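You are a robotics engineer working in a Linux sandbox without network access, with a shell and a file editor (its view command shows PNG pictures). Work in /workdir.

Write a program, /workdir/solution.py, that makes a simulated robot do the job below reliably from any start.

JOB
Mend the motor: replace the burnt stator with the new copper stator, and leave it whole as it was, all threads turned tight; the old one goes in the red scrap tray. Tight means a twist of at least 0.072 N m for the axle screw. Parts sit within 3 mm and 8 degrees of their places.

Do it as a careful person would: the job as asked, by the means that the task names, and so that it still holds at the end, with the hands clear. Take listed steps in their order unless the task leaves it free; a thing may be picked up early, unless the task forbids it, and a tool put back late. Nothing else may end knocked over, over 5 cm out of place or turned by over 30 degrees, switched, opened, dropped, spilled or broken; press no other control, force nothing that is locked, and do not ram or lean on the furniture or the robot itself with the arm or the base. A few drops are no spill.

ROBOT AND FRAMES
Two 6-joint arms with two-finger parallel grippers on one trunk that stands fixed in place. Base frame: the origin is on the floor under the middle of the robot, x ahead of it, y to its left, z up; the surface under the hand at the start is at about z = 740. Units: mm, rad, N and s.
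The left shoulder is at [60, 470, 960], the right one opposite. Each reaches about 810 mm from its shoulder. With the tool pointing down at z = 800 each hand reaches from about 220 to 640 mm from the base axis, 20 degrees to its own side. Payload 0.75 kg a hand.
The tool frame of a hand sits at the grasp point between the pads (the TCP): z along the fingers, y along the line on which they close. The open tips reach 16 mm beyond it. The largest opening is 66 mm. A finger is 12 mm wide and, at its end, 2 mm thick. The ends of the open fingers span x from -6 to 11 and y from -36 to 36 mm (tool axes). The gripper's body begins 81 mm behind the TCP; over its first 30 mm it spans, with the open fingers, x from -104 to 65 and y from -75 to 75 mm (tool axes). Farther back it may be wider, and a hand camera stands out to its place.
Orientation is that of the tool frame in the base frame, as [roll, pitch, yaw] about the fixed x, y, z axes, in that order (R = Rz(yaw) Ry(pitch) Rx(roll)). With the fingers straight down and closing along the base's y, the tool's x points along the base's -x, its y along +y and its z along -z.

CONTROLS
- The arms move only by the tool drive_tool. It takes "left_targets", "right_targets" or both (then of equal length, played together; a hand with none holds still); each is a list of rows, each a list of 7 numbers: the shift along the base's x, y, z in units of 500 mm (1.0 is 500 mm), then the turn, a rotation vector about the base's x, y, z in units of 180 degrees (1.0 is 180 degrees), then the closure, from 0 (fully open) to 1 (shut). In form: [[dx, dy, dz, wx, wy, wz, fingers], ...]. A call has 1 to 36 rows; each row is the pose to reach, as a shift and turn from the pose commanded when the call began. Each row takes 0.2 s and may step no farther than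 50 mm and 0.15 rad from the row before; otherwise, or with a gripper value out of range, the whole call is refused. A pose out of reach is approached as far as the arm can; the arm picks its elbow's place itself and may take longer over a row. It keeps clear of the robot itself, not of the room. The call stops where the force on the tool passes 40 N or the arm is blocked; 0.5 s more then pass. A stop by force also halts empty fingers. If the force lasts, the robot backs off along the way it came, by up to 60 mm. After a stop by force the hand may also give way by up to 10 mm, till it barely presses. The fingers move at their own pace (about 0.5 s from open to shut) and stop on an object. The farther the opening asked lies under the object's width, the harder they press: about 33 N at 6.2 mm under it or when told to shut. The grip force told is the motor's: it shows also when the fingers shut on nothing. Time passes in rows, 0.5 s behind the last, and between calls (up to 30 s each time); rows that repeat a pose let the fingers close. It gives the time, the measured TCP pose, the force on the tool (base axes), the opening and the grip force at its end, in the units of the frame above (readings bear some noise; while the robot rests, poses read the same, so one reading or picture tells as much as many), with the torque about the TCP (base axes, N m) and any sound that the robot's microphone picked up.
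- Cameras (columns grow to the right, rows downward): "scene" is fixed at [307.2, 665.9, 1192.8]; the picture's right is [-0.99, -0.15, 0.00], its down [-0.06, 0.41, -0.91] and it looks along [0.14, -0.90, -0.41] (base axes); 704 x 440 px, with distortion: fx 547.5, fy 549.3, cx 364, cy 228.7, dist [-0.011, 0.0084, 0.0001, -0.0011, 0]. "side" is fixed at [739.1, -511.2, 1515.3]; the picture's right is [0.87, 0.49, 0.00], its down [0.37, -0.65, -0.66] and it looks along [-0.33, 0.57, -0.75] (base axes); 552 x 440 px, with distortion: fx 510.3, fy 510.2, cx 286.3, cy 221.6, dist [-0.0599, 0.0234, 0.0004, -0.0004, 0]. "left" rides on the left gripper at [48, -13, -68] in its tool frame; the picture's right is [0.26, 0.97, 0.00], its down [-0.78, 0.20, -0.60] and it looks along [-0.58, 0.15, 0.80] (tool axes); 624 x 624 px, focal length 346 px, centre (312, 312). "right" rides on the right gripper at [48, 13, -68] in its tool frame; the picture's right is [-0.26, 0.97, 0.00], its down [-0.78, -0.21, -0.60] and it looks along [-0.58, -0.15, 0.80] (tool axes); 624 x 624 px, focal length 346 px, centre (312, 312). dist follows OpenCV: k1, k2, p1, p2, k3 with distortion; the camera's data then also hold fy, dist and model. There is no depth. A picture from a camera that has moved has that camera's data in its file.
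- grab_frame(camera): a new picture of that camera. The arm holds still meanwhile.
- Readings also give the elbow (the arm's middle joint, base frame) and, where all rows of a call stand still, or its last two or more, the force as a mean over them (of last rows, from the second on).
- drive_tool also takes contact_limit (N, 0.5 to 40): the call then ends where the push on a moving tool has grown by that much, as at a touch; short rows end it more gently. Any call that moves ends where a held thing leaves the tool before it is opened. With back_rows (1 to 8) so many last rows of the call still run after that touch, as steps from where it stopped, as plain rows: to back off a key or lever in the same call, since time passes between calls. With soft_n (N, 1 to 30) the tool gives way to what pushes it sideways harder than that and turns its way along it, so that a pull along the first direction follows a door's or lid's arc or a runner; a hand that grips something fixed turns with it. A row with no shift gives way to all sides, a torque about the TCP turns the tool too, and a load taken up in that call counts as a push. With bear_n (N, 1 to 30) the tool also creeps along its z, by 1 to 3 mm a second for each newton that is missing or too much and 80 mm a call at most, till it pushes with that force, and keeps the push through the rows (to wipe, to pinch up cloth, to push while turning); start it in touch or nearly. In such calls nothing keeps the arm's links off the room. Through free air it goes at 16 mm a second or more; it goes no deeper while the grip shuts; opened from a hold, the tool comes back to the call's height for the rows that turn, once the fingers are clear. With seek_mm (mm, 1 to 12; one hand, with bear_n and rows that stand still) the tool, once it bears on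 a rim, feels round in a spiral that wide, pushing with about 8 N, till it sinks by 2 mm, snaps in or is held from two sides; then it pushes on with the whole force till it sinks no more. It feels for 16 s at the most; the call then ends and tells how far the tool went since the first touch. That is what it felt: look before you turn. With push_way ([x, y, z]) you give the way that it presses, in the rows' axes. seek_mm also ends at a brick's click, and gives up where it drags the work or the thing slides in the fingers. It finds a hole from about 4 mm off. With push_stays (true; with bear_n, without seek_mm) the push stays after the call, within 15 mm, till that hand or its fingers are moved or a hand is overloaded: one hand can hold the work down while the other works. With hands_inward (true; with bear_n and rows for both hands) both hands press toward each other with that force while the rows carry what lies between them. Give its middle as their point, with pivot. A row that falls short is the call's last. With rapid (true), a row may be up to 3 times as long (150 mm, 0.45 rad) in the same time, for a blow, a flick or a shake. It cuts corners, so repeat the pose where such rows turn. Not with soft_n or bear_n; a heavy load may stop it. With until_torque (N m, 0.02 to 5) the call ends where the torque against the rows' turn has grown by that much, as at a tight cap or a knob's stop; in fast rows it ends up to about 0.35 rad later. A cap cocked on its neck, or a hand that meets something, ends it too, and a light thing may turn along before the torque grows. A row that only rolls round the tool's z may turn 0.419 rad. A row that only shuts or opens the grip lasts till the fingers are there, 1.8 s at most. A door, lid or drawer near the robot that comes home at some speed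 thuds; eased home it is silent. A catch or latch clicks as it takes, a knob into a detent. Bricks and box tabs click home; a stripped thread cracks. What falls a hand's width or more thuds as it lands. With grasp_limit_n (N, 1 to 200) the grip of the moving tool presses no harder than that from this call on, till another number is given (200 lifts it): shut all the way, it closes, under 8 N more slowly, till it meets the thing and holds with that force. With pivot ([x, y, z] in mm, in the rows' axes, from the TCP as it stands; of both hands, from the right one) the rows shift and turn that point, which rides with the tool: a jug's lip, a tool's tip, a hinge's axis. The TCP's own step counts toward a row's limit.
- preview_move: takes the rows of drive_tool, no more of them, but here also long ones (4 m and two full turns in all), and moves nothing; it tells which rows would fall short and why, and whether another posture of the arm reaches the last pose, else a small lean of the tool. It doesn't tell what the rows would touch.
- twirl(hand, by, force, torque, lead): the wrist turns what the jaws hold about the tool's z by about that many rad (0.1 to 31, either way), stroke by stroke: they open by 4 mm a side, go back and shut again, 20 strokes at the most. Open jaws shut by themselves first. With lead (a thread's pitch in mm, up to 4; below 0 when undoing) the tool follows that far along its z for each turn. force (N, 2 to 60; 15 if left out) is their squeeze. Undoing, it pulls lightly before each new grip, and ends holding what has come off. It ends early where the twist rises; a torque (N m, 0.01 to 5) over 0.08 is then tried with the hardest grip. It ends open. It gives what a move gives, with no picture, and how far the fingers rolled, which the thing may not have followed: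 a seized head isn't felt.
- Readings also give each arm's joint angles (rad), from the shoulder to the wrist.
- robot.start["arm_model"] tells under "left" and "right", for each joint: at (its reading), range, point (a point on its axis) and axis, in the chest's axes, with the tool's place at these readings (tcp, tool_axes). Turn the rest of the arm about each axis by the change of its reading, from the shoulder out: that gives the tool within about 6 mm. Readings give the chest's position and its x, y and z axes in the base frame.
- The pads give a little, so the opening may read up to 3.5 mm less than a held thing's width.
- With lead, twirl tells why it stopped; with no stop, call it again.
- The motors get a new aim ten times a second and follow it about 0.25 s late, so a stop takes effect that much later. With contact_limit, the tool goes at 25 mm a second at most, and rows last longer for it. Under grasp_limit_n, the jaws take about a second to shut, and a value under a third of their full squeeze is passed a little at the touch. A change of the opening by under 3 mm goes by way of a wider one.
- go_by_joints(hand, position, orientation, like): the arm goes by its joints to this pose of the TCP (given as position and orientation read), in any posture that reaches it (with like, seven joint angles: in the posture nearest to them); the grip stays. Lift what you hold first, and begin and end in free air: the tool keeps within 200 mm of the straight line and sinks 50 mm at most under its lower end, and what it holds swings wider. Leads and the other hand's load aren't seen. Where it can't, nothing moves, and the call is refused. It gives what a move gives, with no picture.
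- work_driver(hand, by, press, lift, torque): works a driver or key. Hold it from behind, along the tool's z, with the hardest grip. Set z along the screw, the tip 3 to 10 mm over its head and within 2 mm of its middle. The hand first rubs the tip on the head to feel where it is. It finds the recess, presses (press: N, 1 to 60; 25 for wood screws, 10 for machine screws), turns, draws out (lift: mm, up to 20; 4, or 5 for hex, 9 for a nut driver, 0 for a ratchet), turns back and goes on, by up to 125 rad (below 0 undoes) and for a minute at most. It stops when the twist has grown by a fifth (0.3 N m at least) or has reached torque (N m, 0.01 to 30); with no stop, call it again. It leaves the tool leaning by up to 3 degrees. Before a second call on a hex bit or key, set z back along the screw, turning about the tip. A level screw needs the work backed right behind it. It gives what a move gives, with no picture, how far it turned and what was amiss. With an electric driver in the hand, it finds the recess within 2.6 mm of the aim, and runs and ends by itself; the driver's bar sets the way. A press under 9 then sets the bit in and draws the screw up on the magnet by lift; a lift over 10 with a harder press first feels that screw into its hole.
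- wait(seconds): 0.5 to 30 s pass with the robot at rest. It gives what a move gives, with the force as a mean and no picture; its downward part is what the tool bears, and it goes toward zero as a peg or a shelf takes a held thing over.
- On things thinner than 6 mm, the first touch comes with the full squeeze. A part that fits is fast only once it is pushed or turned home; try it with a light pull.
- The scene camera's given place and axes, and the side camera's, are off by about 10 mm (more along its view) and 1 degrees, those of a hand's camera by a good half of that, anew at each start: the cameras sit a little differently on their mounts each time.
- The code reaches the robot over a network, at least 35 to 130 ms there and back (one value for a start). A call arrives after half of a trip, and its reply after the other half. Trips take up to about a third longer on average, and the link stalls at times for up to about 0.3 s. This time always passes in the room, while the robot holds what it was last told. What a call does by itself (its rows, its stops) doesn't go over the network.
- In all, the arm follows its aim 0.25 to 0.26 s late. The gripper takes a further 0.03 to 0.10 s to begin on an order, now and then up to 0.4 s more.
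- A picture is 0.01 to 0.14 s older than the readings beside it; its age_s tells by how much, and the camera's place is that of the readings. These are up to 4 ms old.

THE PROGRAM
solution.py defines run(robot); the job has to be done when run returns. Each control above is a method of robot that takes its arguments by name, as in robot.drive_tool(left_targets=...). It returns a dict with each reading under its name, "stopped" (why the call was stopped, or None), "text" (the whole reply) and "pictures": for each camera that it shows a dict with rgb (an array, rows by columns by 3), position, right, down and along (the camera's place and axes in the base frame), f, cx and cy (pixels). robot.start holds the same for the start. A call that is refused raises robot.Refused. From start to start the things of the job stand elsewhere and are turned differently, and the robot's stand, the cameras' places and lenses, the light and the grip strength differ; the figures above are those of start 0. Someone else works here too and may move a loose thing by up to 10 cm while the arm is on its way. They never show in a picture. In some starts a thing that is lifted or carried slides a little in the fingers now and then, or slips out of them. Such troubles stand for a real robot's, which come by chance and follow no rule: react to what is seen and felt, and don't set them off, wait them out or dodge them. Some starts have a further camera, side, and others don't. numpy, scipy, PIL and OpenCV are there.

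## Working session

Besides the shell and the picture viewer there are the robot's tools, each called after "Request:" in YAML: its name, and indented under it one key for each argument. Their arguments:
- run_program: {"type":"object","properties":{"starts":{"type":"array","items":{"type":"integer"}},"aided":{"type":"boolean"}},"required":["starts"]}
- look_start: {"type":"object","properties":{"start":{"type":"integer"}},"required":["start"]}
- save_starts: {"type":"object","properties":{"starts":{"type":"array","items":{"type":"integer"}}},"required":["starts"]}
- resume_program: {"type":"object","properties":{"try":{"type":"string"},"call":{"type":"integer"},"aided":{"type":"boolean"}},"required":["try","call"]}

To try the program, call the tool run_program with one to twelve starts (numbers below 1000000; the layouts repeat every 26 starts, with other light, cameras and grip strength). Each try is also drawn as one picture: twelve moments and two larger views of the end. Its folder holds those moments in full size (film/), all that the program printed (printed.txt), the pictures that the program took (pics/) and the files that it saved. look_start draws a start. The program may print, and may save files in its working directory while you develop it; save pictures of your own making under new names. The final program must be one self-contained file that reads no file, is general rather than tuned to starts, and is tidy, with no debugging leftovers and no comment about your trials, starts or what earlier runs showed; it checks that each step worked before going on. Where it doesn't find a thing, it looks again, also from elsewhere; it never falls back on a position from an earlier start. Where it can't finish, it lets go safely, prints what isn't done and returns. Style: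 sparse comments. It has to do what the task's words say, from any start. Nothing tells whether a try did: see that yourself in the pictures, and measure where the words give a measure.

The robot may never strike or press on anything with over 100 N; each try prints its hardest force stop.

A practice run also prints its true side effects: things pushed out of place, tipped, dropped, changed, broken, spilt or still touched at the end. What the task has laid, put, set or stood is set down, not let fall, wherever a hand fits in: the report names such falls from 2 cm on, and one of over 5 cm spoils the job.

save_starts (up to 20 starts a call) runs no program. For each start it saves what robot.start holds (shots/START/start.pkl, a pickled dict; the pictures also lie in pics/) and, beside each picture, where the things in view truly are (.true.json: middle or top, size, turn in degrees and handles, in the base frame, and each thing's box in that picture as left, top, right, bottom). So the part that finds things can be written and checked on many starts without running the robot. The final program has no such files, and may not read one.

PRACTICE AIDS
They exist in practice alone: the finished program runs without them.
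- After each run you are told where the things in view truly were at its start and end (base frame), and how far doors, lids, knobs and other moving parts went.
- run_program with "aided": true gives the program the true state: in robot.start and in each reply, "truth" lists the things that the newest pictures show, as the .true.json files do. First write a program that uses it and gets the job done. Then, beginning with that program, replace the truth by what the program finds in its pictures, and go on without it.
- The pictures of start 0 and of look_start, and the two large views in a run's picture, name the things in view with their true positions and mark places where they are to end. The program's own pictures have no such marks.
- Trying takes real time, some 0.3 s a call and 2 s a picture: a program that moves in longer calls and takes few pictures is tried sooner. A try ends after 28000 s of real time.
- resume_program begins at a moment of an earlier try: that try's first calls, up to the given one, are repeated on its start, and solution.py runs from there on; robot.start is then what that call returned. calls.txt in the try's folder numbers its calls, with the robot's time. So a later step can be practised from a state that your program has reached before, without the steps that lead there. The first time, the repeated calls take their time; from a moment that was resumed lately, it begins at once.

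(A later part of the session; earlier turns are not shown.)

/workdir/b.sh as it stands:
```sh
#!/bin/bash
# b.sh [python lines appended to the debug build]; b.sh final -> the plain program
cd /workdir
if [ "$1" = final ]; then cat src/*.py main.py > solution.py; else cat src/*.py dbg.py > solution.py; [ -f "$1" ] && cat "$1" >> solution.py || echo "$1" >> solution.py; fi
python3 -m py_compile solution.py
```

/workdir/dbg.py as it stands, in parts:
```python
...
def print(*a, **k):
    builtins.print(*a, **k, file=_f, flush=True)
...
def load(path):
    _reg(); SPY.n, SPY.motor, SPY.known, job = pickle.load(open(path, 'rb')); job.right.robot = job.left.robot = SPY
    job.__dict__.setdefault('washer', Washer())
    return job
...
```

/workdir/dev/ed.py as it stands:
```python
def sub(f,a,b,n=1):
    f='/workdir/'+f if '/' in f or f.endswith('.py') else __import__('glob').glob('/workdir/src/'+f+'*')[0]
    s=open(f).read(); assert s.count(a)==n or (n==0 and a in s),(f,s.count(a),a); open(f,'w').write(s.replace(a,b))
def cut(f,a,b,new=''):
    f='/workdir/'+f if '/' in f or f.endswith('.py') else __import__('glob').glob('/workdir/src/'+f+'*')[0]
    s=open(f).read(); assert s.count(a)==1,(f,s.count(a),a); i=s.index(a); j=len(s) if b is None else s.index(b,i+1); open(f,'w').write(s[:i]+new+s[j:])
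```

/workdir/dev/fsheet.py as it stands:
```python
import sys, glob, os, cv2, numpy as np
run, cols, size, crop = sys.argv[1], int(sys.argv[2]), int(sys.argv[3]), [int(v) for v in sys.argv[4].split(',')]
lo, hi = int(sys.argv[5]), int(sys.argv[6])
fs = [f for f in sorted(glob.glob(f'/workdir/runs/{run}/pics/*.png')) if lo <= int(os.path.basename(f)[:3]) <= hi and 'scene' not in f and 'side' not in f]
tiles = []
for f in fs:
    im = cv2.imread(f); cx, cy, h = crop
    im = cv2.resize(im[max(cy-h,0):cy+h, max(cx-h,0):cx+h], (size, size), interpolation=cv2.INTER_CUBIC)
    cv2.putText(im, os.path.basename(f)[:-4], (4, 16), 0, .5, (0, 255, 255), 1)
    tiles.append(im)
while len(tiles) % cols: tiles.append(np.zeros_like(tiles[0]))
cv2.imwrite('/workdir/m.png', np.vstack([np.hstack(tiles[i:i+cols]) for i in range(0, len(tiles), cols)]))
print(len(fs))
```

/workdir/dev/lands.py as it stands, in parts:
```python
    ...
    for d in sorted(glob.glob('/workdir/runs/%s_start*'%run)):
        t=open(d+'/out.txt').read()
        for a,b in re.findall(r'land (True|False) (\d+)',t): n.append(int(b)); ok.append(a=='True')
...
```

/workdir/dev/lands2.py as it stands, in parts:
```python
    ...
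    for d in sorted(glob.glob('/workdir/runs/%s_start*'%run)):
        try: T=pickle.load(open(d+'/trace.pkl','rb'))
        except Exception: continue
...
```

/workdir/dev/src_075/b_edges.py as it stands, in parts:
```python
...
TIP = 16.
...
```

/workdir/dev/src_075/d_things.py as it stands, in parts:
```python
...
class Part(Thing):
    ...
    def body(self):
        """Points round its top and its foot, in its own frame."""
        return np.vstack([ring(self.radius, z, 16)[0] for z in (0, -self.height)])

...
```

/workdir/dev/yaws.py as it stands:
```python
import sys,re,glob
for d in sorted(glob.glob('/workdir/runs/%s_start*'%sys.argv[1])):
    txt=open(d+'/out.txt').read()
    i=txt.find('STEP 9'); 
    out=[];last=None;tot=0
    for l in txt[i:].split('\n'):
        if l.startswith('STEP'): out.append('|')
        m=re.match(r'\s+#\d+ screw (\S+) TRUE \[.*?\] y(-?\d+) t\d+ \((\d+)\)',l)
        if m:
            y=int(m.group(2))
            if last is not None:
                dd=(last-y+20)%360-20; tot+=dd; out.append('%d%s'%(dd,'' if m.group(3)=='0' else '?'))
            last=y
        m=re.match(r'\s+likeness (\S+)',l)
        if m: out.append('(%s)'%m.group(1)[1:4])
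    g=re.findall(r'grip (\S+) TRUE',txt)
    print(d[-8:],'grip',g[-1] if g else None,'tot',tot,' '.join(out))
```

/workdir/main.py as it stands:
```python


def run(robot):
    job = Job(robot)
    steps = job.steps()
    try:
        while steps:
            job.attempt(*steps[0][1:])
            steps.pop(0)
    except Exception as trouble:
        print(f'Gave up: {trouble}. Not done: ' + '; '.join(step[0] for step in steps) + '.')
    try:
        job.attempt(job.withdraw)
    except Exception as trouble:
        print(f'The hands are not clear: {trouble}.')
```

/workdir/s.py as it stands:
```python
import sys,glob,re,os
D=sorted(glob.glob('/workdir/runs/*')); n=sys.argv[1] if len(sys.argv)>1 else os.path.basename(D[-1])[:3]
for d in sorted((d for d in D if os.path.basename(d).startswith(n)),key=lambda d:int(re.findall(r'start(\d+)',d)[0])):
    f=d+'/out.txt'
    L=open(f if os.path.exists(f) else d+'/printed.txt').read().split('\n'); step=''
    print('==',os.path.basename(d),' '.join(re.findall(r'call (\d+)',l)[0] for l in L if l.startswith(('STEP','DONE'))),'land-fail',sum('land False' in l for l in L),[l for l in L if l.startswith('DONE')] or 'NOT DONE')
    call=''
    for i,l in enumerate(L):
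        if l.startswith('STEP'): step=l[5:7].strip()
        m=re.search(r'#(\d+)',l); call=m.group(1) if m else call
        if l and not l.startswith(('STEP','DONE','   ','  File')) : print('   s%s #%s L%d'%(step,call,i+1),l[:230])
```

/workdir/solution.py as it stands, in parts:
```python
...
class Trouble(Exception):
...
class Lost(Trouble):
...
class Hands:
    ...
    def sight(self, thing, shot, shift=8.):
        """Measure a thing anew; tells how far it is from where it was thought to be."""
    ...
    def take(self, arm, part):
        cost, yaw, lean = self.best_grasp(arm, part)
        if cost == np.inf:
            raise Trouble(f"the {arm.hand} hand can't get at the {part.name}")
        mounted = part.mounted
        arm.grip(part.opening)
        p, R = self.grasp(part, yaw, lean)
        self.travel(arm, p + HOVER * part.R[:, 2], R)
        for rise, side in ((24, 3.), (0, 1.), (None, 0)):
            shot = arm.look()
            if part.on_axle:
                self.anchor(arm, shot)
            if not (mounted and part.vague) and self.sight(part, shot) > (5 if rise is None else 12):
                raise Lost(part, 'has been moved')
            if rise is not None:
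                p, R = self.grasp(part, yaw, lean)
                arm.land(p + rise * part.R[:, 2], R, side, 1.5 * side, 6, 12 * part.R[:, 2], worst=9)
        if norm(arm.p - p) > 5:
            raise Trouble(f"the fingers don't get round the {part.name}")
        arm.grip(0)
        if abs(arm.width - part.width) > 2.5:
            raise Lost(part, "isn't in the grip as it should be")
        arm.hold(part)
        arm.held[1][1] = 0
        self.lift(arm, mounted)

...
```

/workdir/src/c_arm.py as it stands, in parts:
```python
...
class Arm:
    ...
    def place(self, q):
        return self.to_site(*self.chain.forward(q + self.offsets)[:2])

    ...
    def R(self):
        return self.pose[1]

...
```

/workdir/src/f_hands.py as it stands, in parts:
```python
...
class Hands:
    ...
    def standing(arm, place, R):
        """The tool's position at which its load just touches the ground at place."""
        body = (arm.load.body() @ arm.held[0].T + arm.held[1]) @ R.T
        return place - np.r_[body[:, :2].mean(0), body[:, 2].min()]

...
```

```bash
cd /workdir; cat src/e_bench.py
```

```text
def hand_points(arm, width):
    """Points on the hand and on what it holds, in tool axes, and the room that each should keep."""
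    near = [[x, side * (width / 2 + y), TIP - d] for d in (0, 6, 13, 22, 32, 44, 58, 72, 86)
            for x in (-1.6 - .36 * d, 3, 8.1 + .2 * d) for y in (0, 2 + .44 * d) for side in (-1, 1)]
    if arm.load:
        near += list(arm.load.body() @ arm.held[0].T + arm.held[1])
    far = np.vstack([grid((18, 27, 0), 9) + [52, -13 * arm.side, -58], grid((85, 75, 0), 15) + [-24, 0, -81],
                     grid((0, 75, 0), 15) + [65, 0, -81], grid((0, 75, 0), 15) + [-135, 0, -111], ring(60, -200, 12)[0]])
    return np.vstack([near, far]), np.r_[np.zeros(len(near)), np.full(len(far), 8.)]


class Bench:
    """What stands on the table. Ground that never showed the table's colour counts as taken."""
    CELL, HALF = 4., (440, 640, 0)

    def __init__(self, parts, tray):
        self.parts, self.tray, self.driver = parts, tray, None
        self.cells = (grid(self.HALF, self.CELL) + [0, 0, TABLE]).reshape(int(2 * self.HALF[0] / self.CELL) + 1, -1, 3)
        self.free = np.zeros(self.cells.shape[:2], bool)
        self.ground = self.inside = self.room = None

    def add(self, shot):
        p = shot.project(self.cells)
        table = cv2.erode(shot.coloured('table'), disc(2))
        self.free |= (sample(table, p) > .9) & shot.sees(p) & (unit(self.cells - shot.t)[..., 2] < -.4)
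        cap = spot_driver(shot)
        self.driver = self.driver if cap is None else cap
        self.redraw()

    def redraw(self):
        """Small patches of taken ground are low things, like the driver's holder; large ones rise, like the leaflet."""
        holder = self.from_driver(self.cells) < 86
        known = holder | (np.min([self.beside(self.cells, solid) for solid in self.solids()], 0) < 8)
        taken = (~self.free & ~known).astype(np.uint8)
        large = cv2.morphologyEx(taken, cv2.MORPH_OPEN, disc(int(70 / self.CELL)))
        self.inside = self.CELL * cv2.distanceTransform(large, cv2.DIST_L2, 5)
        rows = np.arange(len(large))[:, None]
        edge = np.maximum.accumulate(np.where(large, -1, rows))
        depth = cv2.dilate(self.CELL * (rows - edge) * (edge >= 0), np.ones((1, 31))) * large
        low = 8 * taken + 17 * (holder & ~self.free)
        self.ground = TABLE + np.clip(1.4 * cv2.dilate(np.maximum(self.inside, depth), np.ones((1, 7))), low, 265)
        self.room = self.CELL * cv2.distanceTransform(self.free.astype(np.uint8), cv2.DIST_L2, 5)

    def from_driver(self, P):
        return np.linalg.norm(P[..., :2] - (np.inf if self.driver is None else self.driver[:2]), axis=-1)

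    def rule_out(self, place, radius):
        self.free &= np.linalg.norm(self.cells[..., :2] - place[:2], axis=-1) > radius
        self.redraw()

    def cell(self, P):
        i = np.rint((P[..., :2] + self.HALF[:2]) / self.CELL).astype(int)
        return tuple(np.clip(i[..., k], 0, self.free.shape[k] - 1) for k in (0, 1))

    def on_table(self, place):
        return self.inside[self.cell(place)] < 11

    def solids(self, skip=()):
        """Upright prisms with rounded corners: middle, axes, half sizes, corner radius and top."""
        axle, square = np.zeros(3), np.eye(3)
        solids = [(axle, square, np.add(PLATE, 1), 0, 0), (axle, square, 0, *FLANGE), (axle, square, 0, 7, AXLE)]
        if self.driver is not None:
            solids += [(self.driver, square, 0, 34, 46), (self.driver, square, 0, 17, DRIVER)]
        if self.tray.t is not None:
            (a, b), R, t = self.tray.half, self.tray.R, self.tray.t
            solids.append((t, R, (a, b), 0, self.tray.floor))
            solids += [(t + side * R @ wall, R, half, 1.5, TABLE + self.tray.height) for side in (-1, 1)
                       for wall, half in ((vec(a - 1.5, 0, 0), (0, b)), (vec(0, b - 1.5, 0), (a, 0)))]
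        for part in self.parts:
            if part.t is not None and part not in skip:
                solids.append((part.t, square, 0, part.radius, part.t[2] + part.radius * np.sin(tilt(part.R))))
                if isinstance(part, Bell):
                    solids.append((part.t, square, 0, 9, part.t[2] + 18))
        return solids

    @staticmethod
    def beside(P, solid):
        middle, R, half, radius, _ = solid
        return np.linalg.norm(np.maximum(np.abs((P[..., :2] - middle[:2]) @ R[:2, :2]) - half, 0), axis=-1) - radius

    def floor(self, place):
        return max([TABLE] + [solid[4] for solid in self.solids(self.parts) if self.beside(place, solid) < 0])

    def gap(self, P, skip=()):
        gap = (P[..., 2] - self.ground[self.cell(P)]) * np.where(self.inside[self.cell(P)] > 6, .6, 1)
        for solid in self.solids(skip):
            side, over = self.beside(P, solid) - 2, P[..., 2] - solid[4]
            gap = np.minimum(gap, np.where((side > 0) & (over > 0), np.hypot(side, over), np.maximum(side, over)))
        return gap

    def clearance(self, arm, p, R, width, skip=()):
        """The least room that the hand has at each of these poses."""
        points, room = hand_points(arm, width)
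        return (self.gap(p[..., None, :] + points @ np.swapaxes(R, -1, -2), (*skip, arm.load)) - room).min(-1)

    def spots(self, part):
        """Places on the bare table for a part, with the room around it at each."""
        places = self.cells[::3, ::3]
        rooms = [self.beside(places, solid) for solid in self.solids((part,))]
        room = np.min(rooms + [self.room[::3, ::3] + 4, self.from_driver(places) - 85], 0) - part.radius
        return places[room > 10], room[room > 10]
```

```bash
cd /workdir; python3 - <<'E'
import pickle,glob,re,numpy as np
for d in sorted(glob.glob('runs/078_start*'))[1:]:
    t=open(d+'/out.txt').read(); t=t[t.find('STEP 5'):t.find('STEP 6')]
    T={x['n']:x for x in pickle.load(open(d+'/trace.pkl','rb'))}
    out=[]
    for m in re.finditer(r'land \w+ \d+ at \[([^\]]*)\][^\n]*\n\s+#(\d+) release',t):
        z=float(m.group(1).split()[2])-10; out.append(round(float(T[int(m.group(2))]['p'][2]-z),1))
    print(d,'touched early by',out,re.findall(r'lean (\d+)',t))
exec(open('/workdir/dev/ed.py').read())
sub('f', '''"""The tool's position at which its load just touches the ground at place."""''', '''"""The tool's position at which its load, or else a fingertip, just touches the ground at place."""''')
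sub('f', '''body[:, 2].min()]''', '''min(body[:, 2].min(), TIP * R[2, 2])]''')
E
./b.sh "MAX_CALLS=1000"
```

```text
runs/078_start293 touched early by [5.1] ['0', '11', '11']
runs/078_start294 touched early by [7.6] ['1', '2', '2']
runs/078_start295 touched early by [14.0] ['0', '17', '17']
runs/078_start296 touched early by [4.5, 7.3] ['0', '17', '0', '0', '0', '0']
runs/078_start297 touched early by [5.2] ['0', '6', '6']
runs/078_start298 touched early by [4.5] ['0', '11', '11']
runs/078_start299 touched early by [5.1] ['0', '0', '0', '17', '17']
```

Request:
run_program:
  starts: [300,301,302,303,304,305,306,307]
  aided: true

```text
start 300: the program ran to its end; ended at 603 s after 439 calls; force stops 0; side effects: none; picture: runs/079_start300/film.png
truly, at the start (base frame, mm): copper stator middle [483.0, 187.0, 749.0], turned 150.0 degrees; ball bearing middle [465.0, -100.0, 798.0], turned -90.0 degrees; rotor bell middle [465.0, -100.0, 792.0], turned -90.0 degrees; brass cup washer middle [465.0, -100.0, 812.0], turned -90.0 degrees; axle screw middle [465.0, -100.0, 811.0], turned -90.0 degrees; burnt stator middle [465.0, -100.0, 784.0], turned -90.0 degrees; scrap top [358.0, 172.0, 744.0], turned -95.0 degrees; red scrap tray middle [358.0, 172.0, 756.0], turned -95.0 degrees; stator holder middle [480.0, 115.0, 749.0], turned -90.0 degrees; yellow screwdriver middle [392.0, -376.0, 824.0], turned -82.0 degrees; screwdriver holder middle [389.0, -356.0, 768.0], turned -82.0 degrees; motor leaflet middle [666.0, -51.0, 873.0], turned -94.0 degrees
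truly, at the end (base frame, mm): copper stator middle [465.0, -100.0, 784.0], turned 120.0 degrees; ball bearing middle [465.0, -100.0, 798.0], turned -115.0 degrees; rotor bell middle [465.0, -100.0, 792.0], turned -90.0 degrees; brass cup washer middle [465.0, -100.0, 812.0], turned -90.0 degrees; axle screw middle [465.0, -100.0, 811.0], turned -2.0 degrees; burnt stator middle [365.0, 175.0, 752.0], turned -56.0 degrees; scrap top [358.0, 172.0, 744.0], turned -95.0 degrees; yellow screwdriver middle [392.0, -376.0, 824.0], turned -82.0 degrees; screwdriver holder middle [389.0, -356.0, 768.0], turned -82.0 degrees; red scrap tray middle [358.0, 172.0, 756.0], turned -95.0 degrees; stator holder middle [480.0, 115.0, 749.0], turned -90.0 degrees

start 301: the program ran to its end; ended at 314 s after 222 calls; force stops 0; side effects: none; picture: runs/079_start301/film.png
truly, at the start (base frame, mm): copper stator middle [355.0, 87.0, 749.0], turned 31.0 degrees; ball bearing middle [465.0, -50.0, 798.0], turned -90.0 degrees; rotor bell middle [465.0, -50.0, 792.0], turned -90.0 degrees; brass cup washer middle [465.0, -50.0, 812.0], turned -90.0 degrees; axle screw middle [465.0, -50.0, 811.0], turned -90.0 degrees; burnt stator middle [465.0, -50.0, 784.0], turned -90.0 degrees; scrap top [325.0, 247.0, 744.0], turned -113.0 degrees; red scrap tray middle [325.0, 247.0, 756.0], turned -113.0 degrees; stator holder middle [480.0, 165.0, 749.0], turned -90.0 degrees; yellow screwdriver middle [545.0, -246.0, 824.0], turned -95.0 degrees; screwdriver holder middle [547.0, -226.0, 768.0], turned -95.0 degrees
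truly, at the end (base frame, mm): copper stator middle [355.0, 87.0, 749.0], turned 31.0 degrees; ball bearing middle [446.0, -162.0, 745.0], turned -88.0 degrees; rotor bell middle [349.0, -54.0, 756.0], turned -90.0 degrees; brass cup washer middle [349.0, -54.0, 776.0], turned -85.0 degrees; axle screw middle [349.0, -53.0, 774.0], turned 32.0 degrees; burnt stator middle [519.0, -194.0, 759.0], turned -1.0 degrees; scrap top [325.0, 247.0, 744.0], turned -113.0 degrees; yellow screwdriver middle [547.0, -247.0, 824.0], turned -95.0 degrees; screwdriver holder middle [548.0, -228.0, 768.0], turned -95.0 degrees; red scrap tray middle [325.0, 247.0, 756.0], turned -113.0 degrees; motor leaflet middle [737.0, 9.0, 873.0], turned -97.0 degrees; stator holder middle [480.0, 165.0, 749.0], turned -90.0 degrees

start 302: the program ran to its end; ended at 498 s after 369 calls; force stops 0; side effects: none; picture: runs/079_start302/film.png
truly, at the start (base frame, mm): copper stator middle [366.0, -80.0, 755.0], turned 167.0 degrees; ball bearing middle [465.0, -200.0, 798.0], turned -90.0 degrees; rotor bell middle [465.0, -200.0, 792.0], turned -90.0 degrees; brass cup washer middle [465.0, -200.0, 812.0], turned -90.0 degrees; axle screw middle [465.0, -200.0, 811.0], turned -90.0 degrees; burnt stator middle [465.0, -200.0, 784.0], turned -90.0 degrees; scrap top [342.0, 69.0, 744.0], turned -110.0 degrees; red scrap tray middle [342.0, 69.0, 756.0], turned -110.0 degrees; stator holder middle [414.0, -70.0, 749.0], turned -100.0 degrees; yellow screwdriver middle [531.0, -433.0, 824.0], turned -71.0 degrees; screwdriver holder middle [525.0, -414.0, 768.0], turned -71.0 degrees; motor leaflet middle [733.0, -98.0, 873.0], turned -82.0 degrees
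truly, at the end (base frame, mm): copper stator middle [465.0, -200.0, 784.0], turned -179.0 degrees; ball bearing middle [465.0, -200.0, 798.0], turned -86.0 degrees; rotor bell middle [464.0, -200.0, 792.0], turned -90.0 degrees; brass cup washer middle [465.0, -200.0, 812.0], turned -90.0 degrees; axle screw middle [465.0, -200.0, 811.0], turned -32.0 degrees; burnt stator middle [335.0, 54.0, 752.0], turned -89.0 degrees; scrap top [342.0, 69.0, 744.0], turned -110.0 degrees; yellow screwdriver middle [531.0, -433.0, 824.0], turned -71.0 degrees; screwdriver holder middle [525.0, -414.0, 768.0], turned -71.0 degrees; red scrap tray middle [342.0, 69.0, 756.0], turned -110.0 degrees

start 303: the program ran to its end; ended at 556 s after 415 calls; force stops 0; side effects: none; picture: runs/079_start303/film.png
truly, at the start (base frame, mm): copper stator middle [590.0, -57.0, 749.0], turned 78.0 degrees; ball bearing middle [465.0, -100.0, 798.0], turned -90.0 degrees; rotor bell middle [465.0, -100.0, 792.0], turned -90.0 degrees; brass cup washer middle [465.0, -100.0, 812.0], turned -90.0 degrees; axle screw middle [465.0, -100.0, 811.0], turned -90.0 degrees; burnt stator middle [465.0, -100.0, 784.0], turned -90.0 degrees; scrap top [334.0, -69.0, 744.0], turned 64.0 degrees; red scrap tray middle [334.0, -69.0, 756.0], turned 64.0 degrees; stator holder middle [480.0, 115.0, 749.0], turned -90.0 degrees; yellow screwdriver middle [573.0, -308.0, 824.0], turned -63.0 degrees; screwdriver holder middle [564.0, -290.0, 768.0], turned -63.0 degrees
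truly, at the end (base frame, mm): copper stator middle [465.0, -99.0, 784.0], turned 30.0 degrees; ball bearing middle [465.0, -100.0, 798.0], turned -89.0 degrees; rotor bell middle [465.0, -100.0, 792.0], turned -90.0 degrees; brass cup washer middle [466.0, -100.0, 812.0], turned -97.0 degrees; axle screw middle [465.0, -100.0, 811.0], turned -20.0 degrees; burnt stator middle [335.0, -67.0, 752.0], turned -119.0 degrees; scrap top [334.0, -69.0, 744.0], turned 64.0 degrees; yellow screwdriver middle [573.0, -308.0, 824.0], turned -63.0 degrees; screwdriver holder middle [564.0, -290.0, 768.0], turned -63.0 degrees; red scrap tray middle [334.0, -69.0, 756.0], turned 64.0 degrees; stator holder middle [480.0, 115.0, 749.0], turned -90.0 degrees

start 304: the program ran to its end; ended at 504 s after 383 calls; force stops 0; side effects: none; picture: runs/079_start304/film.png
truly, at the start (base frame, mm): copper stator middle [451.0, -152.0, 754.0], turned 6.0 degrees; ball bearing middle [515.0, -200.0, 798.0], turned -90.0 degrees; rotor bell middle [515.0, -200.0, 792.0], turned -90.0 degrees; brass cup washer middle [515.0, -200.0, 812.0], turned -90.0 degrees; axle screw middle [515.0, -200.0, 811.0], turned -90.0 degrees; burnt stator middle [515.0, -200.0, 784.0], turned -90.0 degrees; scrap top [390.0, 112.0, 744.0], turned -96.0 degrees; red scrap tray middle [390.0, 112.0, 756.0], turned -96.0 degrees; yellow screwdriver middle [414.0, -449.0, 824.0], turned -52.0 degrees; stator holder middle [530.0, 15.0, 749.0], turned -90.0 degrees; screwdriver holder middle [401.0, -434.0, 768.0], turned -52.0 degrees; motor leaflet middle [717.0, -217.0, 873.0], turned -86.0 degrees
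truly, at the end (base frame, mm): copper stator middle [515.0, -200.0, 784.0], turned 1.0 degrees; ball bearing middle [515.0, -200.0, 798.0], turned -106.0 degrees; rotor bell middle [515.0, -199.0, 792.0], turned -90.0 degrees; brass cup washer middle [515.0, -199.0, 812.0], turned -91.0 degrees; axle screw middle [515.0, -200.0, 811.0], turned -8.0 degrees; burnt stator middle [388.0, 88.0, 752.0], turned -57.0 degrees; scrap top [390.0, 112.0, 744.0], turned -96.0 degrees; yellow screwdriver middle [414.0, -449.0, 824.0], turned -52.0 degrees; screwdriver holder middle [401.0, -434.0, 768.0], turned -52.0 degrees; red scrap tray middle [390.0, 112.0, 756.0], turned -96.0 degrees

start 305: the program ran to its end; ended at 468 s after 362 calls; force stops 0; side effects: none; picture: runs/079_start305/film.png
truly, at the start (base frame, mm): copper stator middle [549.0, -135.0, 749.0], turned 111.0 degrees; ball bearing middle [465.0, -100.0, 798.0], turned -90.0 degrees; rotor bell middle [465.0, -100.0, 792.0], turned -90.0 degrees; brass cup washer middle [465.0, -100.0, 812.0], turned -90.0 degrees; axle screw middle [465.0, -100.0, 811.0], turned -90.0 degrees; burnt stator middle [465.0, -100.0, 784.0], turned -90.0 degrees; scrap top [351.0, 99.0, 744.0], turned -78.0 degrees; yellow screwdriver middle [480.0, -301.0, 824.0], turned -75.0 degrees; red scrap tray middle [351.0, 99.0, 756.0], turned -78.0 degrees; stator holder middle [480.0, 115.0, 749.0], turned -90.0 degrees; screwdriver holder middle [475.0, -281.0, 768.0], turned -75.0 degrees; motor leaflet middle [750.0, -175.0, 873.0], turned -105.0 degrees
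truly, at the end (base frame, mm): copper stator middle [465.0, -100.0, 784.0], turned 120.0 degrees; ball bearing middle [465.0, -100.0, 798.0], turned -90.0 degrees; rotor bell middle [465.0, -100.0, 792.0], turned -90.0 degrees; brass cup washer middle [465.0, -100.0, 812.0], turned -90.0 degrees; axle screw middle [465.0, -100.0, 811.0], turned -2.0 degrees; burnt stator middle [356.0, 88.0, 752.0], turned -59.0 degrees; scrap top [351.0, 99.0, 744.0], turned -78.0 degrees; yellow screwdriver middle [480.0, -301.0, 824.0], turned -75.0 degrees; screwdriver holder middle [475.0, -281.0, 768.0], turned -75.0 degrees; red scrap tray middle [351.0, 99.0, 756.0], turned -78.0 degrees; stator holder middle [480.0, 115.0, 749.0], turned -90.0 degrees

start 306: the program ran to its end; ended at 512 s after 390 calls; force stops 0; side effects: none; picture: runs/079_start306/film.png
truly, at the start (base frame, mm): copper stator middle [370.0, -54.0, 757.0], turned -50.0 degrees; ball bearing middle [465.0, -200.0, 798.0], turned -90.0 degrees; rotor bell middle [465.0, -200.0, 792.0], turned -90.0 degrees; brass cup washer middle [465.0, -200.0, 812.0], turned -90.0 degrees; axle screw middle [465.0, -200.0, 811.0], turned -90.0 degrees; burnt stator middle [465.0, -200.0, 784.0], turned -90.0 degrees; scrap top [369.0, 118.0, 744.0], turned -72.0 degrees; red scrap tray middle [369.0, 118.0, 756.0], turned -72.0 degrees; yellow screwdriver middle [517.0, -445.0, 824.0], turned -50.0 degrees; stator holder middle [381.0, -92.0, 749.0], turned -56.0 degrees; screwdriver holder middle [504.0, -430.0, 768.0], turned -50.0 degrees; motor leaflet middle [692.0, -116.0, 873.0], turned -86.0 degrees
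truly, at the end (base frame, mm): copper stator middle [465.0, -200.0, 784.0], turned -59.0 degrees; ball bearing middle [465.0, -200.0, 798.0], turned -105.0 degrees; rotor bell middle [466.0, -200.0, 792.0], turned -90.0 degrees; brass cup washer middle [465.0, -200.0, 812.0], turned -91.0 degrees; axle screw middle [465.0, -200.0, 811.0], turned -17.0 degrees; burnt stator middle [377.0, 108.0, 752.0], turned -60.0 degrees; scrap top [369.0, 118.0, 744.0], turned -72.0 degrees; yellow screwdriver middle [517.0, -445.0, 824.0], turned -50.0 degrees; screwdriver holder middle [504.0, -430.0, 768.0], turned -50.0 degrees; red scrap tray middle [369.0, 118.0, 756.0], turned -72.0 degrees; stator holder middle [381.0, -92.0, 749.0], turned -56.0 degrees

start 307: the program ran to its end; ended at 501 s after 383 calls; force stops 0; side effects: none; picture: runs/079_start307/film.png
truly, at the start (base frame, mm): copper stator middle [519.0, -136.0, 749.0], turned 5.0 degrees; ball bearing middle [415.0, -50.0, 798.0], turned -90.0 degrees; rotor bell middle [415.0, -50.0, 792.0], turned -90.0 degrees; brass cup washer middle [415.0, -50.0, 812.0], turned -90.0 degrees; axle screw middle [415.0, -50.0, 811.0], turned -90.0 degrees; burnt stator middle [415.0, -50.0, 784.0], turned -90.0 degrees; scrap top [318.0, 127.0, 744.0], turned -94.0 degrees; yellow screwdriver middle [410.0, -349.0, 824.0], turned -120.0 degrees; red scrap tray middle [318.0, 127.0, 756.0], turned -94.0 degrees; screwdriver holder middle [420.0, -331.0, 768.0], turned -120.0 degrees; stator holder middle [430.0, 165.0, 749.0], turned -90.0 degrees
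truly, at the end (base frame, mm): copper stator middle [415.0, -50.0, 784.0], turned 0.0 degrees; ball bearing middle [415.0, -50.0, 798.0], turned -89.0 degrees; rotor bell middle [415.0, -50.0, 792.0], turned -90.0 degrees; brass cup washer middle [416.0, -50.0, 812.0], turned -91.0 degrees; axle screw middle [415.0, -50.0, 811.0], turned -8.0 degrees; burnt stator middle [326.0, 112.0, 752.0], turned -91.0 degrees; scrap top [318.0, 128.0, 744.0], turned -94.0 degrees; yellow screwdriver middle [410.0, -349.0, 824.0], turned -120.0 degrees; screwdriver holder middle [420.0, -331.0, 768.0], turned -120.0 degrees; red scrap tray middle [318.0, 128.0, 756.0], turned -94.0 degrees; stator holder middle [430.0, 165.0, 749.0], turned -90.0 degrees
```

```bash
cd /workdir; python3 s.py 079; python3 dev/yaws.py 079; awk '/STEP 5/,0' runs/079_start301/out.txt | cut -c1-200 | head -40; ls runs/079_start301/pics | grep png | tail -42 | tr '\n' ' '
```

```text
== 079_start300 0 34 37 93 115 141 185 248 284 312 373 435 439 land-fail 0 ['DONE call 439, 603 s, real 781 s, cpu 28 s, 213 MB']
== 079_start301 0 34 37 125 149 171 land-fail 1 NOT DONE
   s5 #189 L153   #189 275s drive_tool {} stopped in row 4 (right hand): the held thing left the tool; the commanded pose is now the measured one []
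   s5 #189 L154 the burnt stator slipped out of the fingers; trying again
   s5 #189 L155   HUNT burnt stator [-28.87   4.61  97.24]
   s5 #209 L168 the burnt stator is not where it was; trying again
   s5 #209 L169   HUNT burnt stator [  59.33 -152.01    7.08]
   s5 #216 L176 the right hand can't get at the burnt stator; trying again
   s5 #216 L180 the right hand can't get at the burnt stator; trying again
   s5 #216 L184 the right hand can't get at the burnt stator; trying again
   s5 #216 L188 Traceback (most recent call last):
   s5 #216 L199 <run_path>.Trouble: the right hand can't get at the burnt stator
== 079_start302 0 34 37 89 110 132 156 184 218 242 303 365 369 land-fail 0 ['DONE call 369, 498 s, real 694 s, cpu 24 s, 217 MB']
== 079_start303 0 34 37 89 112 135 157 220 245 271 354 411 415 land-fail 0 ['DONE call 415, 556 s, real 729 s, cpu 28 s, 216 MB']
   s9 #345 L324   #345 465s drive_tool {} stopped in row 15 (right hand): the held thing left the tool; the commanded pose is now the measured one []
== 079_start304 0 34 37 91 113 135 161 192 228 260 331 379 383 land-fail 0 ['DONE call 383, 504 s, real 712 s, cpu 28 s, 213 MB']
== 079_start305 0 34 37 95 118 140 163 194 220 247 309 358 362 land-fail 0 ['DONE call 362, 468 s, real 648 s, cpu 26 s, 218 MB']
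== 079_start306 0 34 37 87 108 129 153 188 241 265 342 386 390 land-fail 2 ['DONE call 390, 512 s, real 708 s, cpu 27 s, 217 MB']
== 079_start307 0 34 37 90 113 135 160 192 230 256 318 378 383 land-fail 0 ['DONE call 383, 501 s, real 648 s, cpu 27 s, 214 MB']
start300 grip 32.7 tot 2198 | 309 311 314 312 315 315 286 | 0 12 (.62) 20 (.43) 2 (.93) 1 (.94) 1 (.93) 0 (.89) |
start301 grip 24.1 tot 0 
start302 grip 33.2 tot 2231 | 315 313 315 311 316 318 289 | 0 10 (.73) 33 (.26) 2 (.97) 0 (.96) 8 (.87) 1 (.97) |
start303 grip 22.7 tot 2182 | 306 312 314 313 315 322 263 | 0 29 (.30) 5 (.84) 2 (.88) 0 (.90) 1 (.91) |
start304 grip 24.8 tot 2193 | 310 307 315 314 315 316 294 | 0 14 (.71) 3 (.90) 3 (.90) 1 (.92) 1 (.88) |
start305 grip 29.3 tot 2199 | 311 312 315 313 313 315 296 | 0 18 (.49) 4 (.94) 1 (.90) 0 (.90) 1 (.89) |
start306 grip 21.5 tot 2181 | 313 314 0 316 313 317 315 277 | 0 12 (.80) 3 (.92) 1 (.94) 0 (.91) |
start307 grip 32.8 tot 2205 | 311 313 311 311 314 315 301 | 0 2 (.83) 21 (.36) 1 (.88) 2 (.90) 1 (.82) 2 (.93) |
STEP 5 put the burnt stator in the tray: call 171, 253 s, real 328 s
    grasp right burnt stator [0.36 1.05 0.09]
    #173 travel right 1 [ 1.  2. 90.] yaw 60 lean 5 miss [-2. -2. -2.]
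      shift [-0.25  0.19  0.  ]
      land True 1 at [ 1.04  1.81 69.23] miss [ 0.95 -1.75 -1.57] [-0.3  0.1  0.1] sag [  2. -25.  -5.   1.  -2.   3.]
      shift [ 0.27 -0.04  0.  ]
      land True 6 at [ 1.04  1.81 45.23] miss [0.61 1.45 1.59] [ 0.2 -0.2 -0.2] sag [ -0. -22. -10.   2.   0.   1.]
    #184 gripped [ 1.07  3.15 45.31] w 40.4
    lifted [-0.47  2.62 86.41] w 40.4 held [3.56 0.   2.99]
    spot right inf None
    spot right 1.92 [-176.   56.  -10.]
  #189 275s drive_tool {} stopped in row 4 (right hand): the held thing left the tool; the commanded pose is now the measured one []
the burnt stator slipped out of the fingers; trying again
  HUNT burnt stator [-28.87   4.61  97.24]
    #195 travel right 3 [-49. -18. 120.] yaw 48 lean 0 miss [-3. -1. -3.]
      #197 fit burnt stator NONE [ 8.43  4.81 12.  ] TRUE [  54. -143.    9.] y2 t141 (0)
      #197 fit burnt stator m0.76 s0.53 n23 [  50.71 -142.36   11.71] d [-2.2  -3.5  -0.29] [-0.  0.] y-1.2 TRUE [  54. -143.    9.] y2 t141 (0)
    grasp right burnt stator [4.71 5.76 0.59]
    grasp left burnt stator [inf  0.  0.]
    grasp right burnt stator [4.71 5.76 0.59]
    #199 travel right 1 [  52. -143.   55.] yaw -31 lean 34 miss [ 2. -0.  2.]
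      #200 fit burnt stator m0.58 s0.61 n44 [  59.14 -151.7     7.03] d [ 4.64 -6.69  0.03] [-0.1  0.4] y-0.4 TRUE [  54. -143.    9.] y2 t141 (0)
      land True 1 at [  56.49 -150.15   34.01] miss [0.04 0.79 1.3 ] [ 0.3 -0.1 -0.1] sag [ -0. -20.  -7.  -1.   2.  -1.]
      #202 fit burnt stator m0.53 s0.51 n37 [  59.33 -152.01    7.08] d [ 0.19 -0.3   0.05] [ 0.  -0.3] y1.8 TRUE [  54. -143.    9.] y2 t141 (0)
      land False 6 at [  56.62 -150.55   10.06] miss [0.2  1.11 3.22] [ 0.1 -0.4  0.3] sag [ -7. -13.  -6.  -0.  -2.  -1.]
      #209 fit burnt stator NONE [  59.33 -152.01    7.08] TRUE [  54. -144.    9.] y-1 t142 (0)
the burnt stator is not where it was; trying again
  HUNT burnt stator [  59.33 -152.01    7.08]
    #215 travel right 3 [  33. -167.  168.] yaw 30 lean 0 miss [ 1.  0. -1.]
      #216 fit burnt stator m0.93 s0.61 n44 [  55.4  -141.13    8.58] d [ 1.42  1.06 -3.42] [-0.2 -0.3] y1.8 TRUE [  54. -144.    9.] y-1 t142 (0)
      #216 fit burnt stator m0.80 s0.53 n19 [ 2.51 13.23 17.06] d [-0.54  0.78  5.06] [-0.2 -0.2] y1.8 TRUE [  54. -144.    9.] y-1 t142 (0)
    grasp right burnt stator [ inf 0.   0.09]
    grasp left burnt stator [inf  0.  0.]
    grasp right burnt stator [ inf 0.   0.09]
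the right hand can't get at the burnt stator; trying again
    grasp right burnt stator [ inf 0.   0.09]
    grasp left burnt stator [inf  0.  0.]
    grasp right burnt stator [ inf 0.   0.09]
the right hand can't get at the burnt stator; trying again
    grasp right burnt stator [ inf 0.   0.09]
012_right.png 015_right.png 018_right.png 020_right.png 023_right.png 025_right.png 029_left.png 031_left.png 034_left.png 036_left.png 038_left.png 041_left.png 045_right.png 054_right.png 062_right.png 069_right.png 079_right.png 090_right.png 099_right.png 112_right.png 119_right.png 126_right.png 133_right.png 144_right.png 156_right.png 158_right.png 163_right.png 171_right.png 178_right.png 182_right.png 184_right.png 186_right.png 195_right.png 202_right.png 205_right.png 207_right.png 215_right.png 230_right.png 233_right.png 235_right.png 243_right.png 250_right.png 
```

View /workdir/runs/079_start301/film.png

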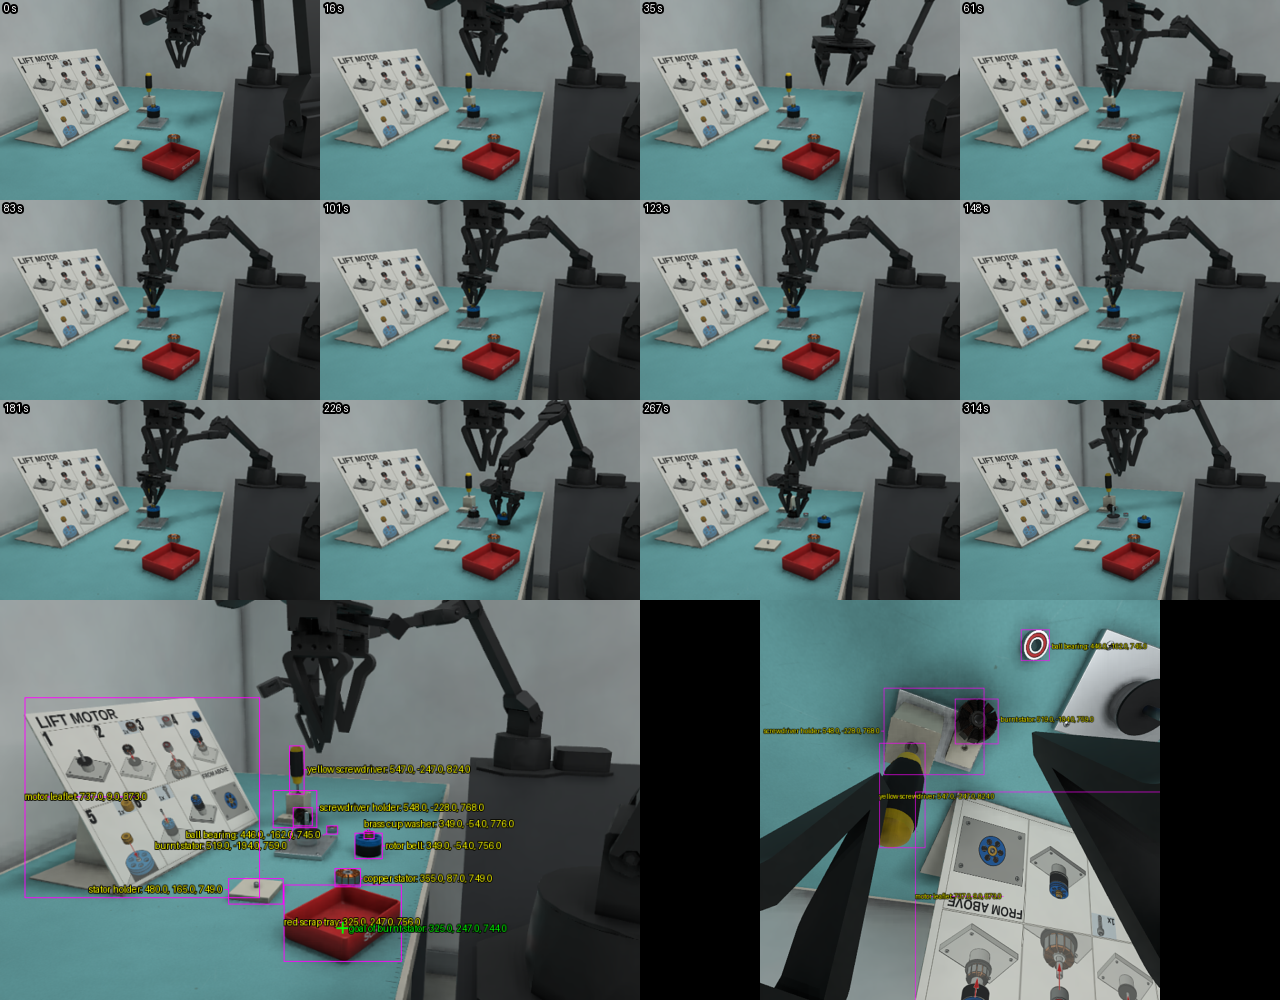

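```bash
cd /workdir; python3 dev/fsheet.py 079_start301 3 500 312,312,312 230 250; for f in runs/0[5-7]*/out.txt runs/0[5-7]*/printed.txt; do n=$(grep -c "slipped out" $f); if [ $n -gt 0 ]; then echo "$f $(grep 'slipped out' $f | sed 's/the //; s/ slipped.*//' | tr '\n' ',') $(grep -c '^DONE' $f) $(grep -c 'Gave up' $f) $(grep -c INJECT $f)"; fi; done; ls -d runs/06[4-9]* runs/07* | wc -l
```

```text
5
runs/051_start116/out.txt bearing,burnt stator,rotor bell, 0 0 0
runs/051_start117/out.txt rotor bell,bearing,bearing, 1 0 0
runs/051_start118/out.txt rotor bell,bearing, 1 0 0
runs/051_start119/out.txt rotor bell,copper stator, 1 0 0
runs/051_start120/out.txt rotor bell,rotor bell, 0 0 0
runs/051_start121/out.txt rotor bell,bearing, 0 0 0
runs/051_start122/out.txt burnt stator, 0 0 0
runs/051_start123/out.txt rotor bell,bearing, 1 0 0
runs/055_start136/out.txt rotor bell, 1 0 0
runs/058_start167/out.txt copper stator,copper stator,bearing, 1 0 0
runs/060_start157/out.txt copper stator, 0 0 0
runs/060_start159/out.txt copper stator, 0 0 0
runs/060_start160/out.txt copper stator,copper stator, 1 0 0
runs/061_start173/out.txt copper stator, 1 0 0
runs/061_start177/out.txt bearing, 1 0 0
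runs/063_start20/out.txt washer,washer,washer,washer,washer,    raise Lost(self.let_go(), 'slipped out of fingers'),<run_path>.Lost: washer, 0 0 0
runs/063_start9/out.txt washer,washer,washer,    raise Lost(self.let_go(), 'slipped out of fingers'),<run_path>.Lost: washer, 0 0 0
runs/064_start25/out.txt washer, 0 0 0
runs/064_start5/out.txt washer,washer, 0 0 0
runs/066_start228/out.txt rotor bell, 0 0 0
runs/077_start285/out.txt rotor bell, 1 0 0
runs/077_start288/out.txt burnt stator, 1 0 0
runs/078_start294/out.txt copper stator, 1 0 0
runs/078_start299/out.txt burnt stator,rotor bell, 1 0 0
runs/079_start301/out.txt burnt stator, 0 0 0
runs/070_start254/printed.txt copper stator, 0 0 0
runs/070_start261/printed.txt rotor bell,rotor bell, 0 1 0
126
```

View /workdir/m.png

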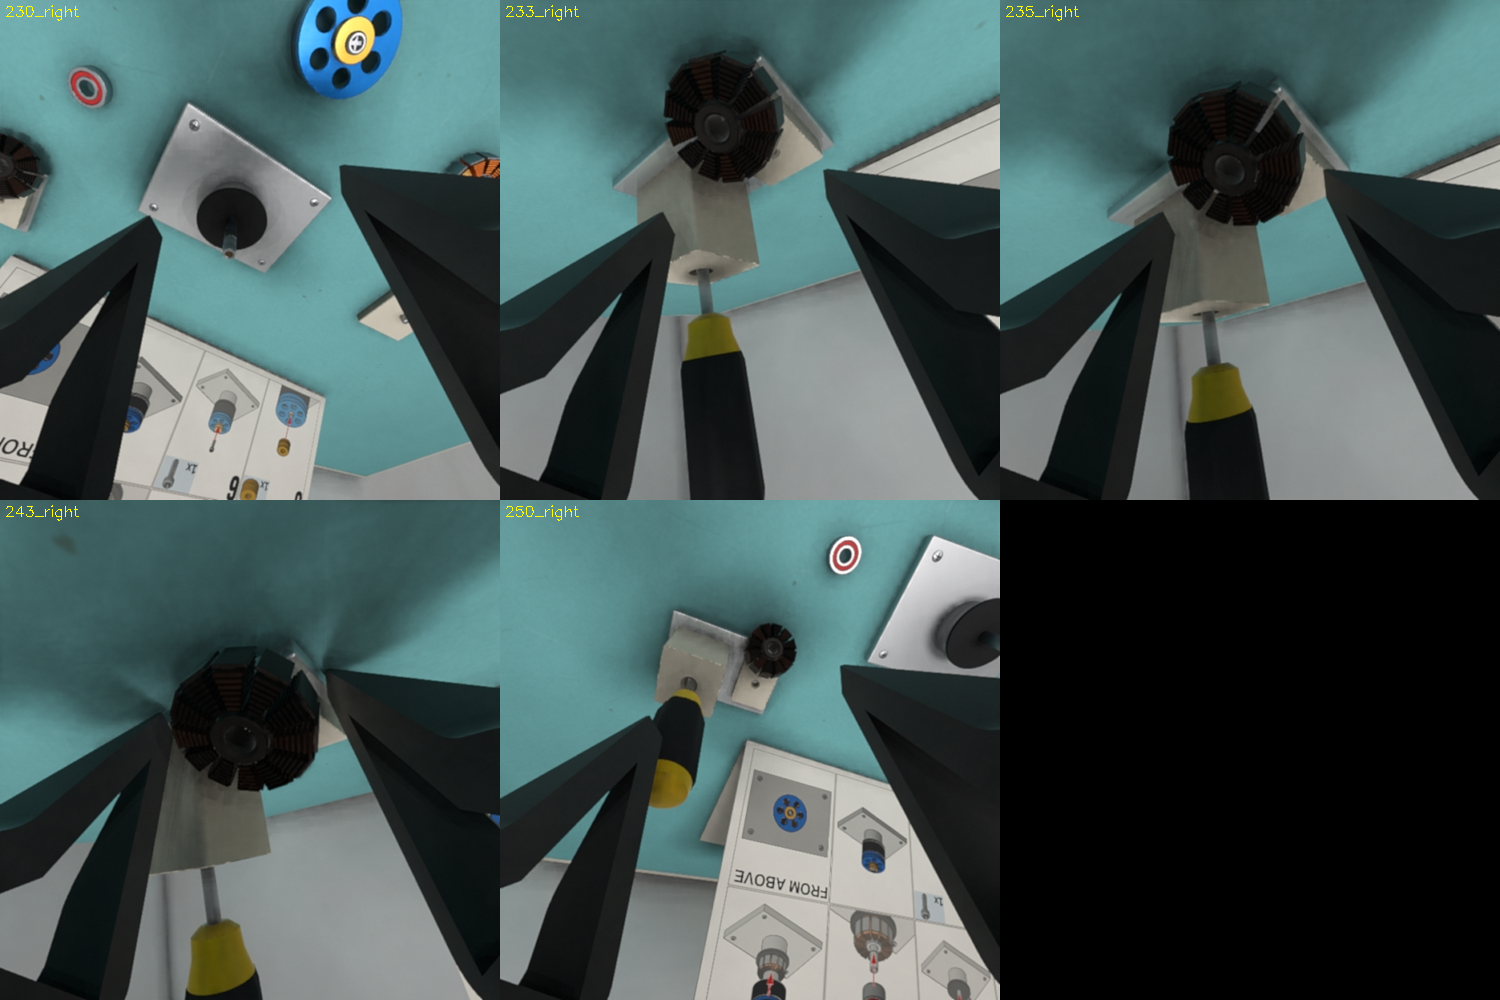

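```bash
cd /workdir; python3 - <<'E'
exec(open('/workdir/dev/ed.py').read())
sub('f', '''raise Trouble(f"the {arm.hand} hand can't get at the {part.name}")''', '''raise Lost(part, f"lies where the {arm.hand} hand can't get at it")''')
sub('f', '''            if not (mounted and part.vague) and self.sight(part, shot) > (5 if rise is None else 12):
''', '''            by_feel = part.vague and (mounted or rise is None)
            if not by_feel and self.sight(part, shot) > (5 if rise is None else 12):
''')
E
./b.sh final; python3 dev/lint.py; cp solution.py dev/final_080.py; cp -r src dev/src_080; diff dev/final_075.py solution.py; md5sum solution.py
```

```text
unused arg prepare t 743
unused arg adopt shot 778
unused arg outline eye 869
unused arg areas eye 872
unused arg areas eye 909
unused arg prepare t 941
unused arg prepare t 966
1744 lines; longest 128 ; over 130: 0 ; over 120: 25
589c589,592
<         back = np.where(np.abs(back) > .001, np.sign(back), 1) * np.maximum(np.abs(back), RUN_UP)
---
>         way = np.where(np.abs(back) > .001, np.sign(back), 1)
>         if abs(back[0]) < .001:
>             way[0] = -way[3]  # their sideways swings cancel
>         back = way * np.maximum(np.abs(back), RUN_UP)
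1273c1276
<             raise Trouble(f"the {arm.hand} hand can't get at the {part.name}")
---
>             raise Lost(part, f"lies where the {arm.hand} hand can't get at it")
1282c1285,1286
<             if not (mounted and part.vague) and self.sight(part, shot) > (5 if rise is None else 12):
---
>             by_feel = part.vague and (mounted or rise is None)
>             if not by_feel and self.sight(part, shot) > (5 if rise is None else 12):
1340c1344
<         """The tool's position at which its load just touches the ground at place."""
---
>         """The tool's position at which its load, or else a fingertip, just touches the ground at place."""
1342c1346
<         return place - np.r_[body[:, :2].mean(0), body[:, 2].min()]
---
>         return place - np.r_[body[:, :2].mean(0), min(body[:, 2].min(), TIP * R[2, 2])]
1345c1349,1350
<         p = self.standing(arm, place, R)
---
>         """Let go once the load touches the ground, which is sooner if it has slid down in the fingers unmeasured."""
>         part, p = arm.load, self.standing(arm, place, R)
1352c1357
<         if arm.p[2] - p[2] > 4.5:
---
>         if arm.p[2] - p[2] > (4.5 if part.measured else 15):
1355d1359
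<         part = arm.load
72096296b899523e1ff7f8a77589a233  solution.py
```

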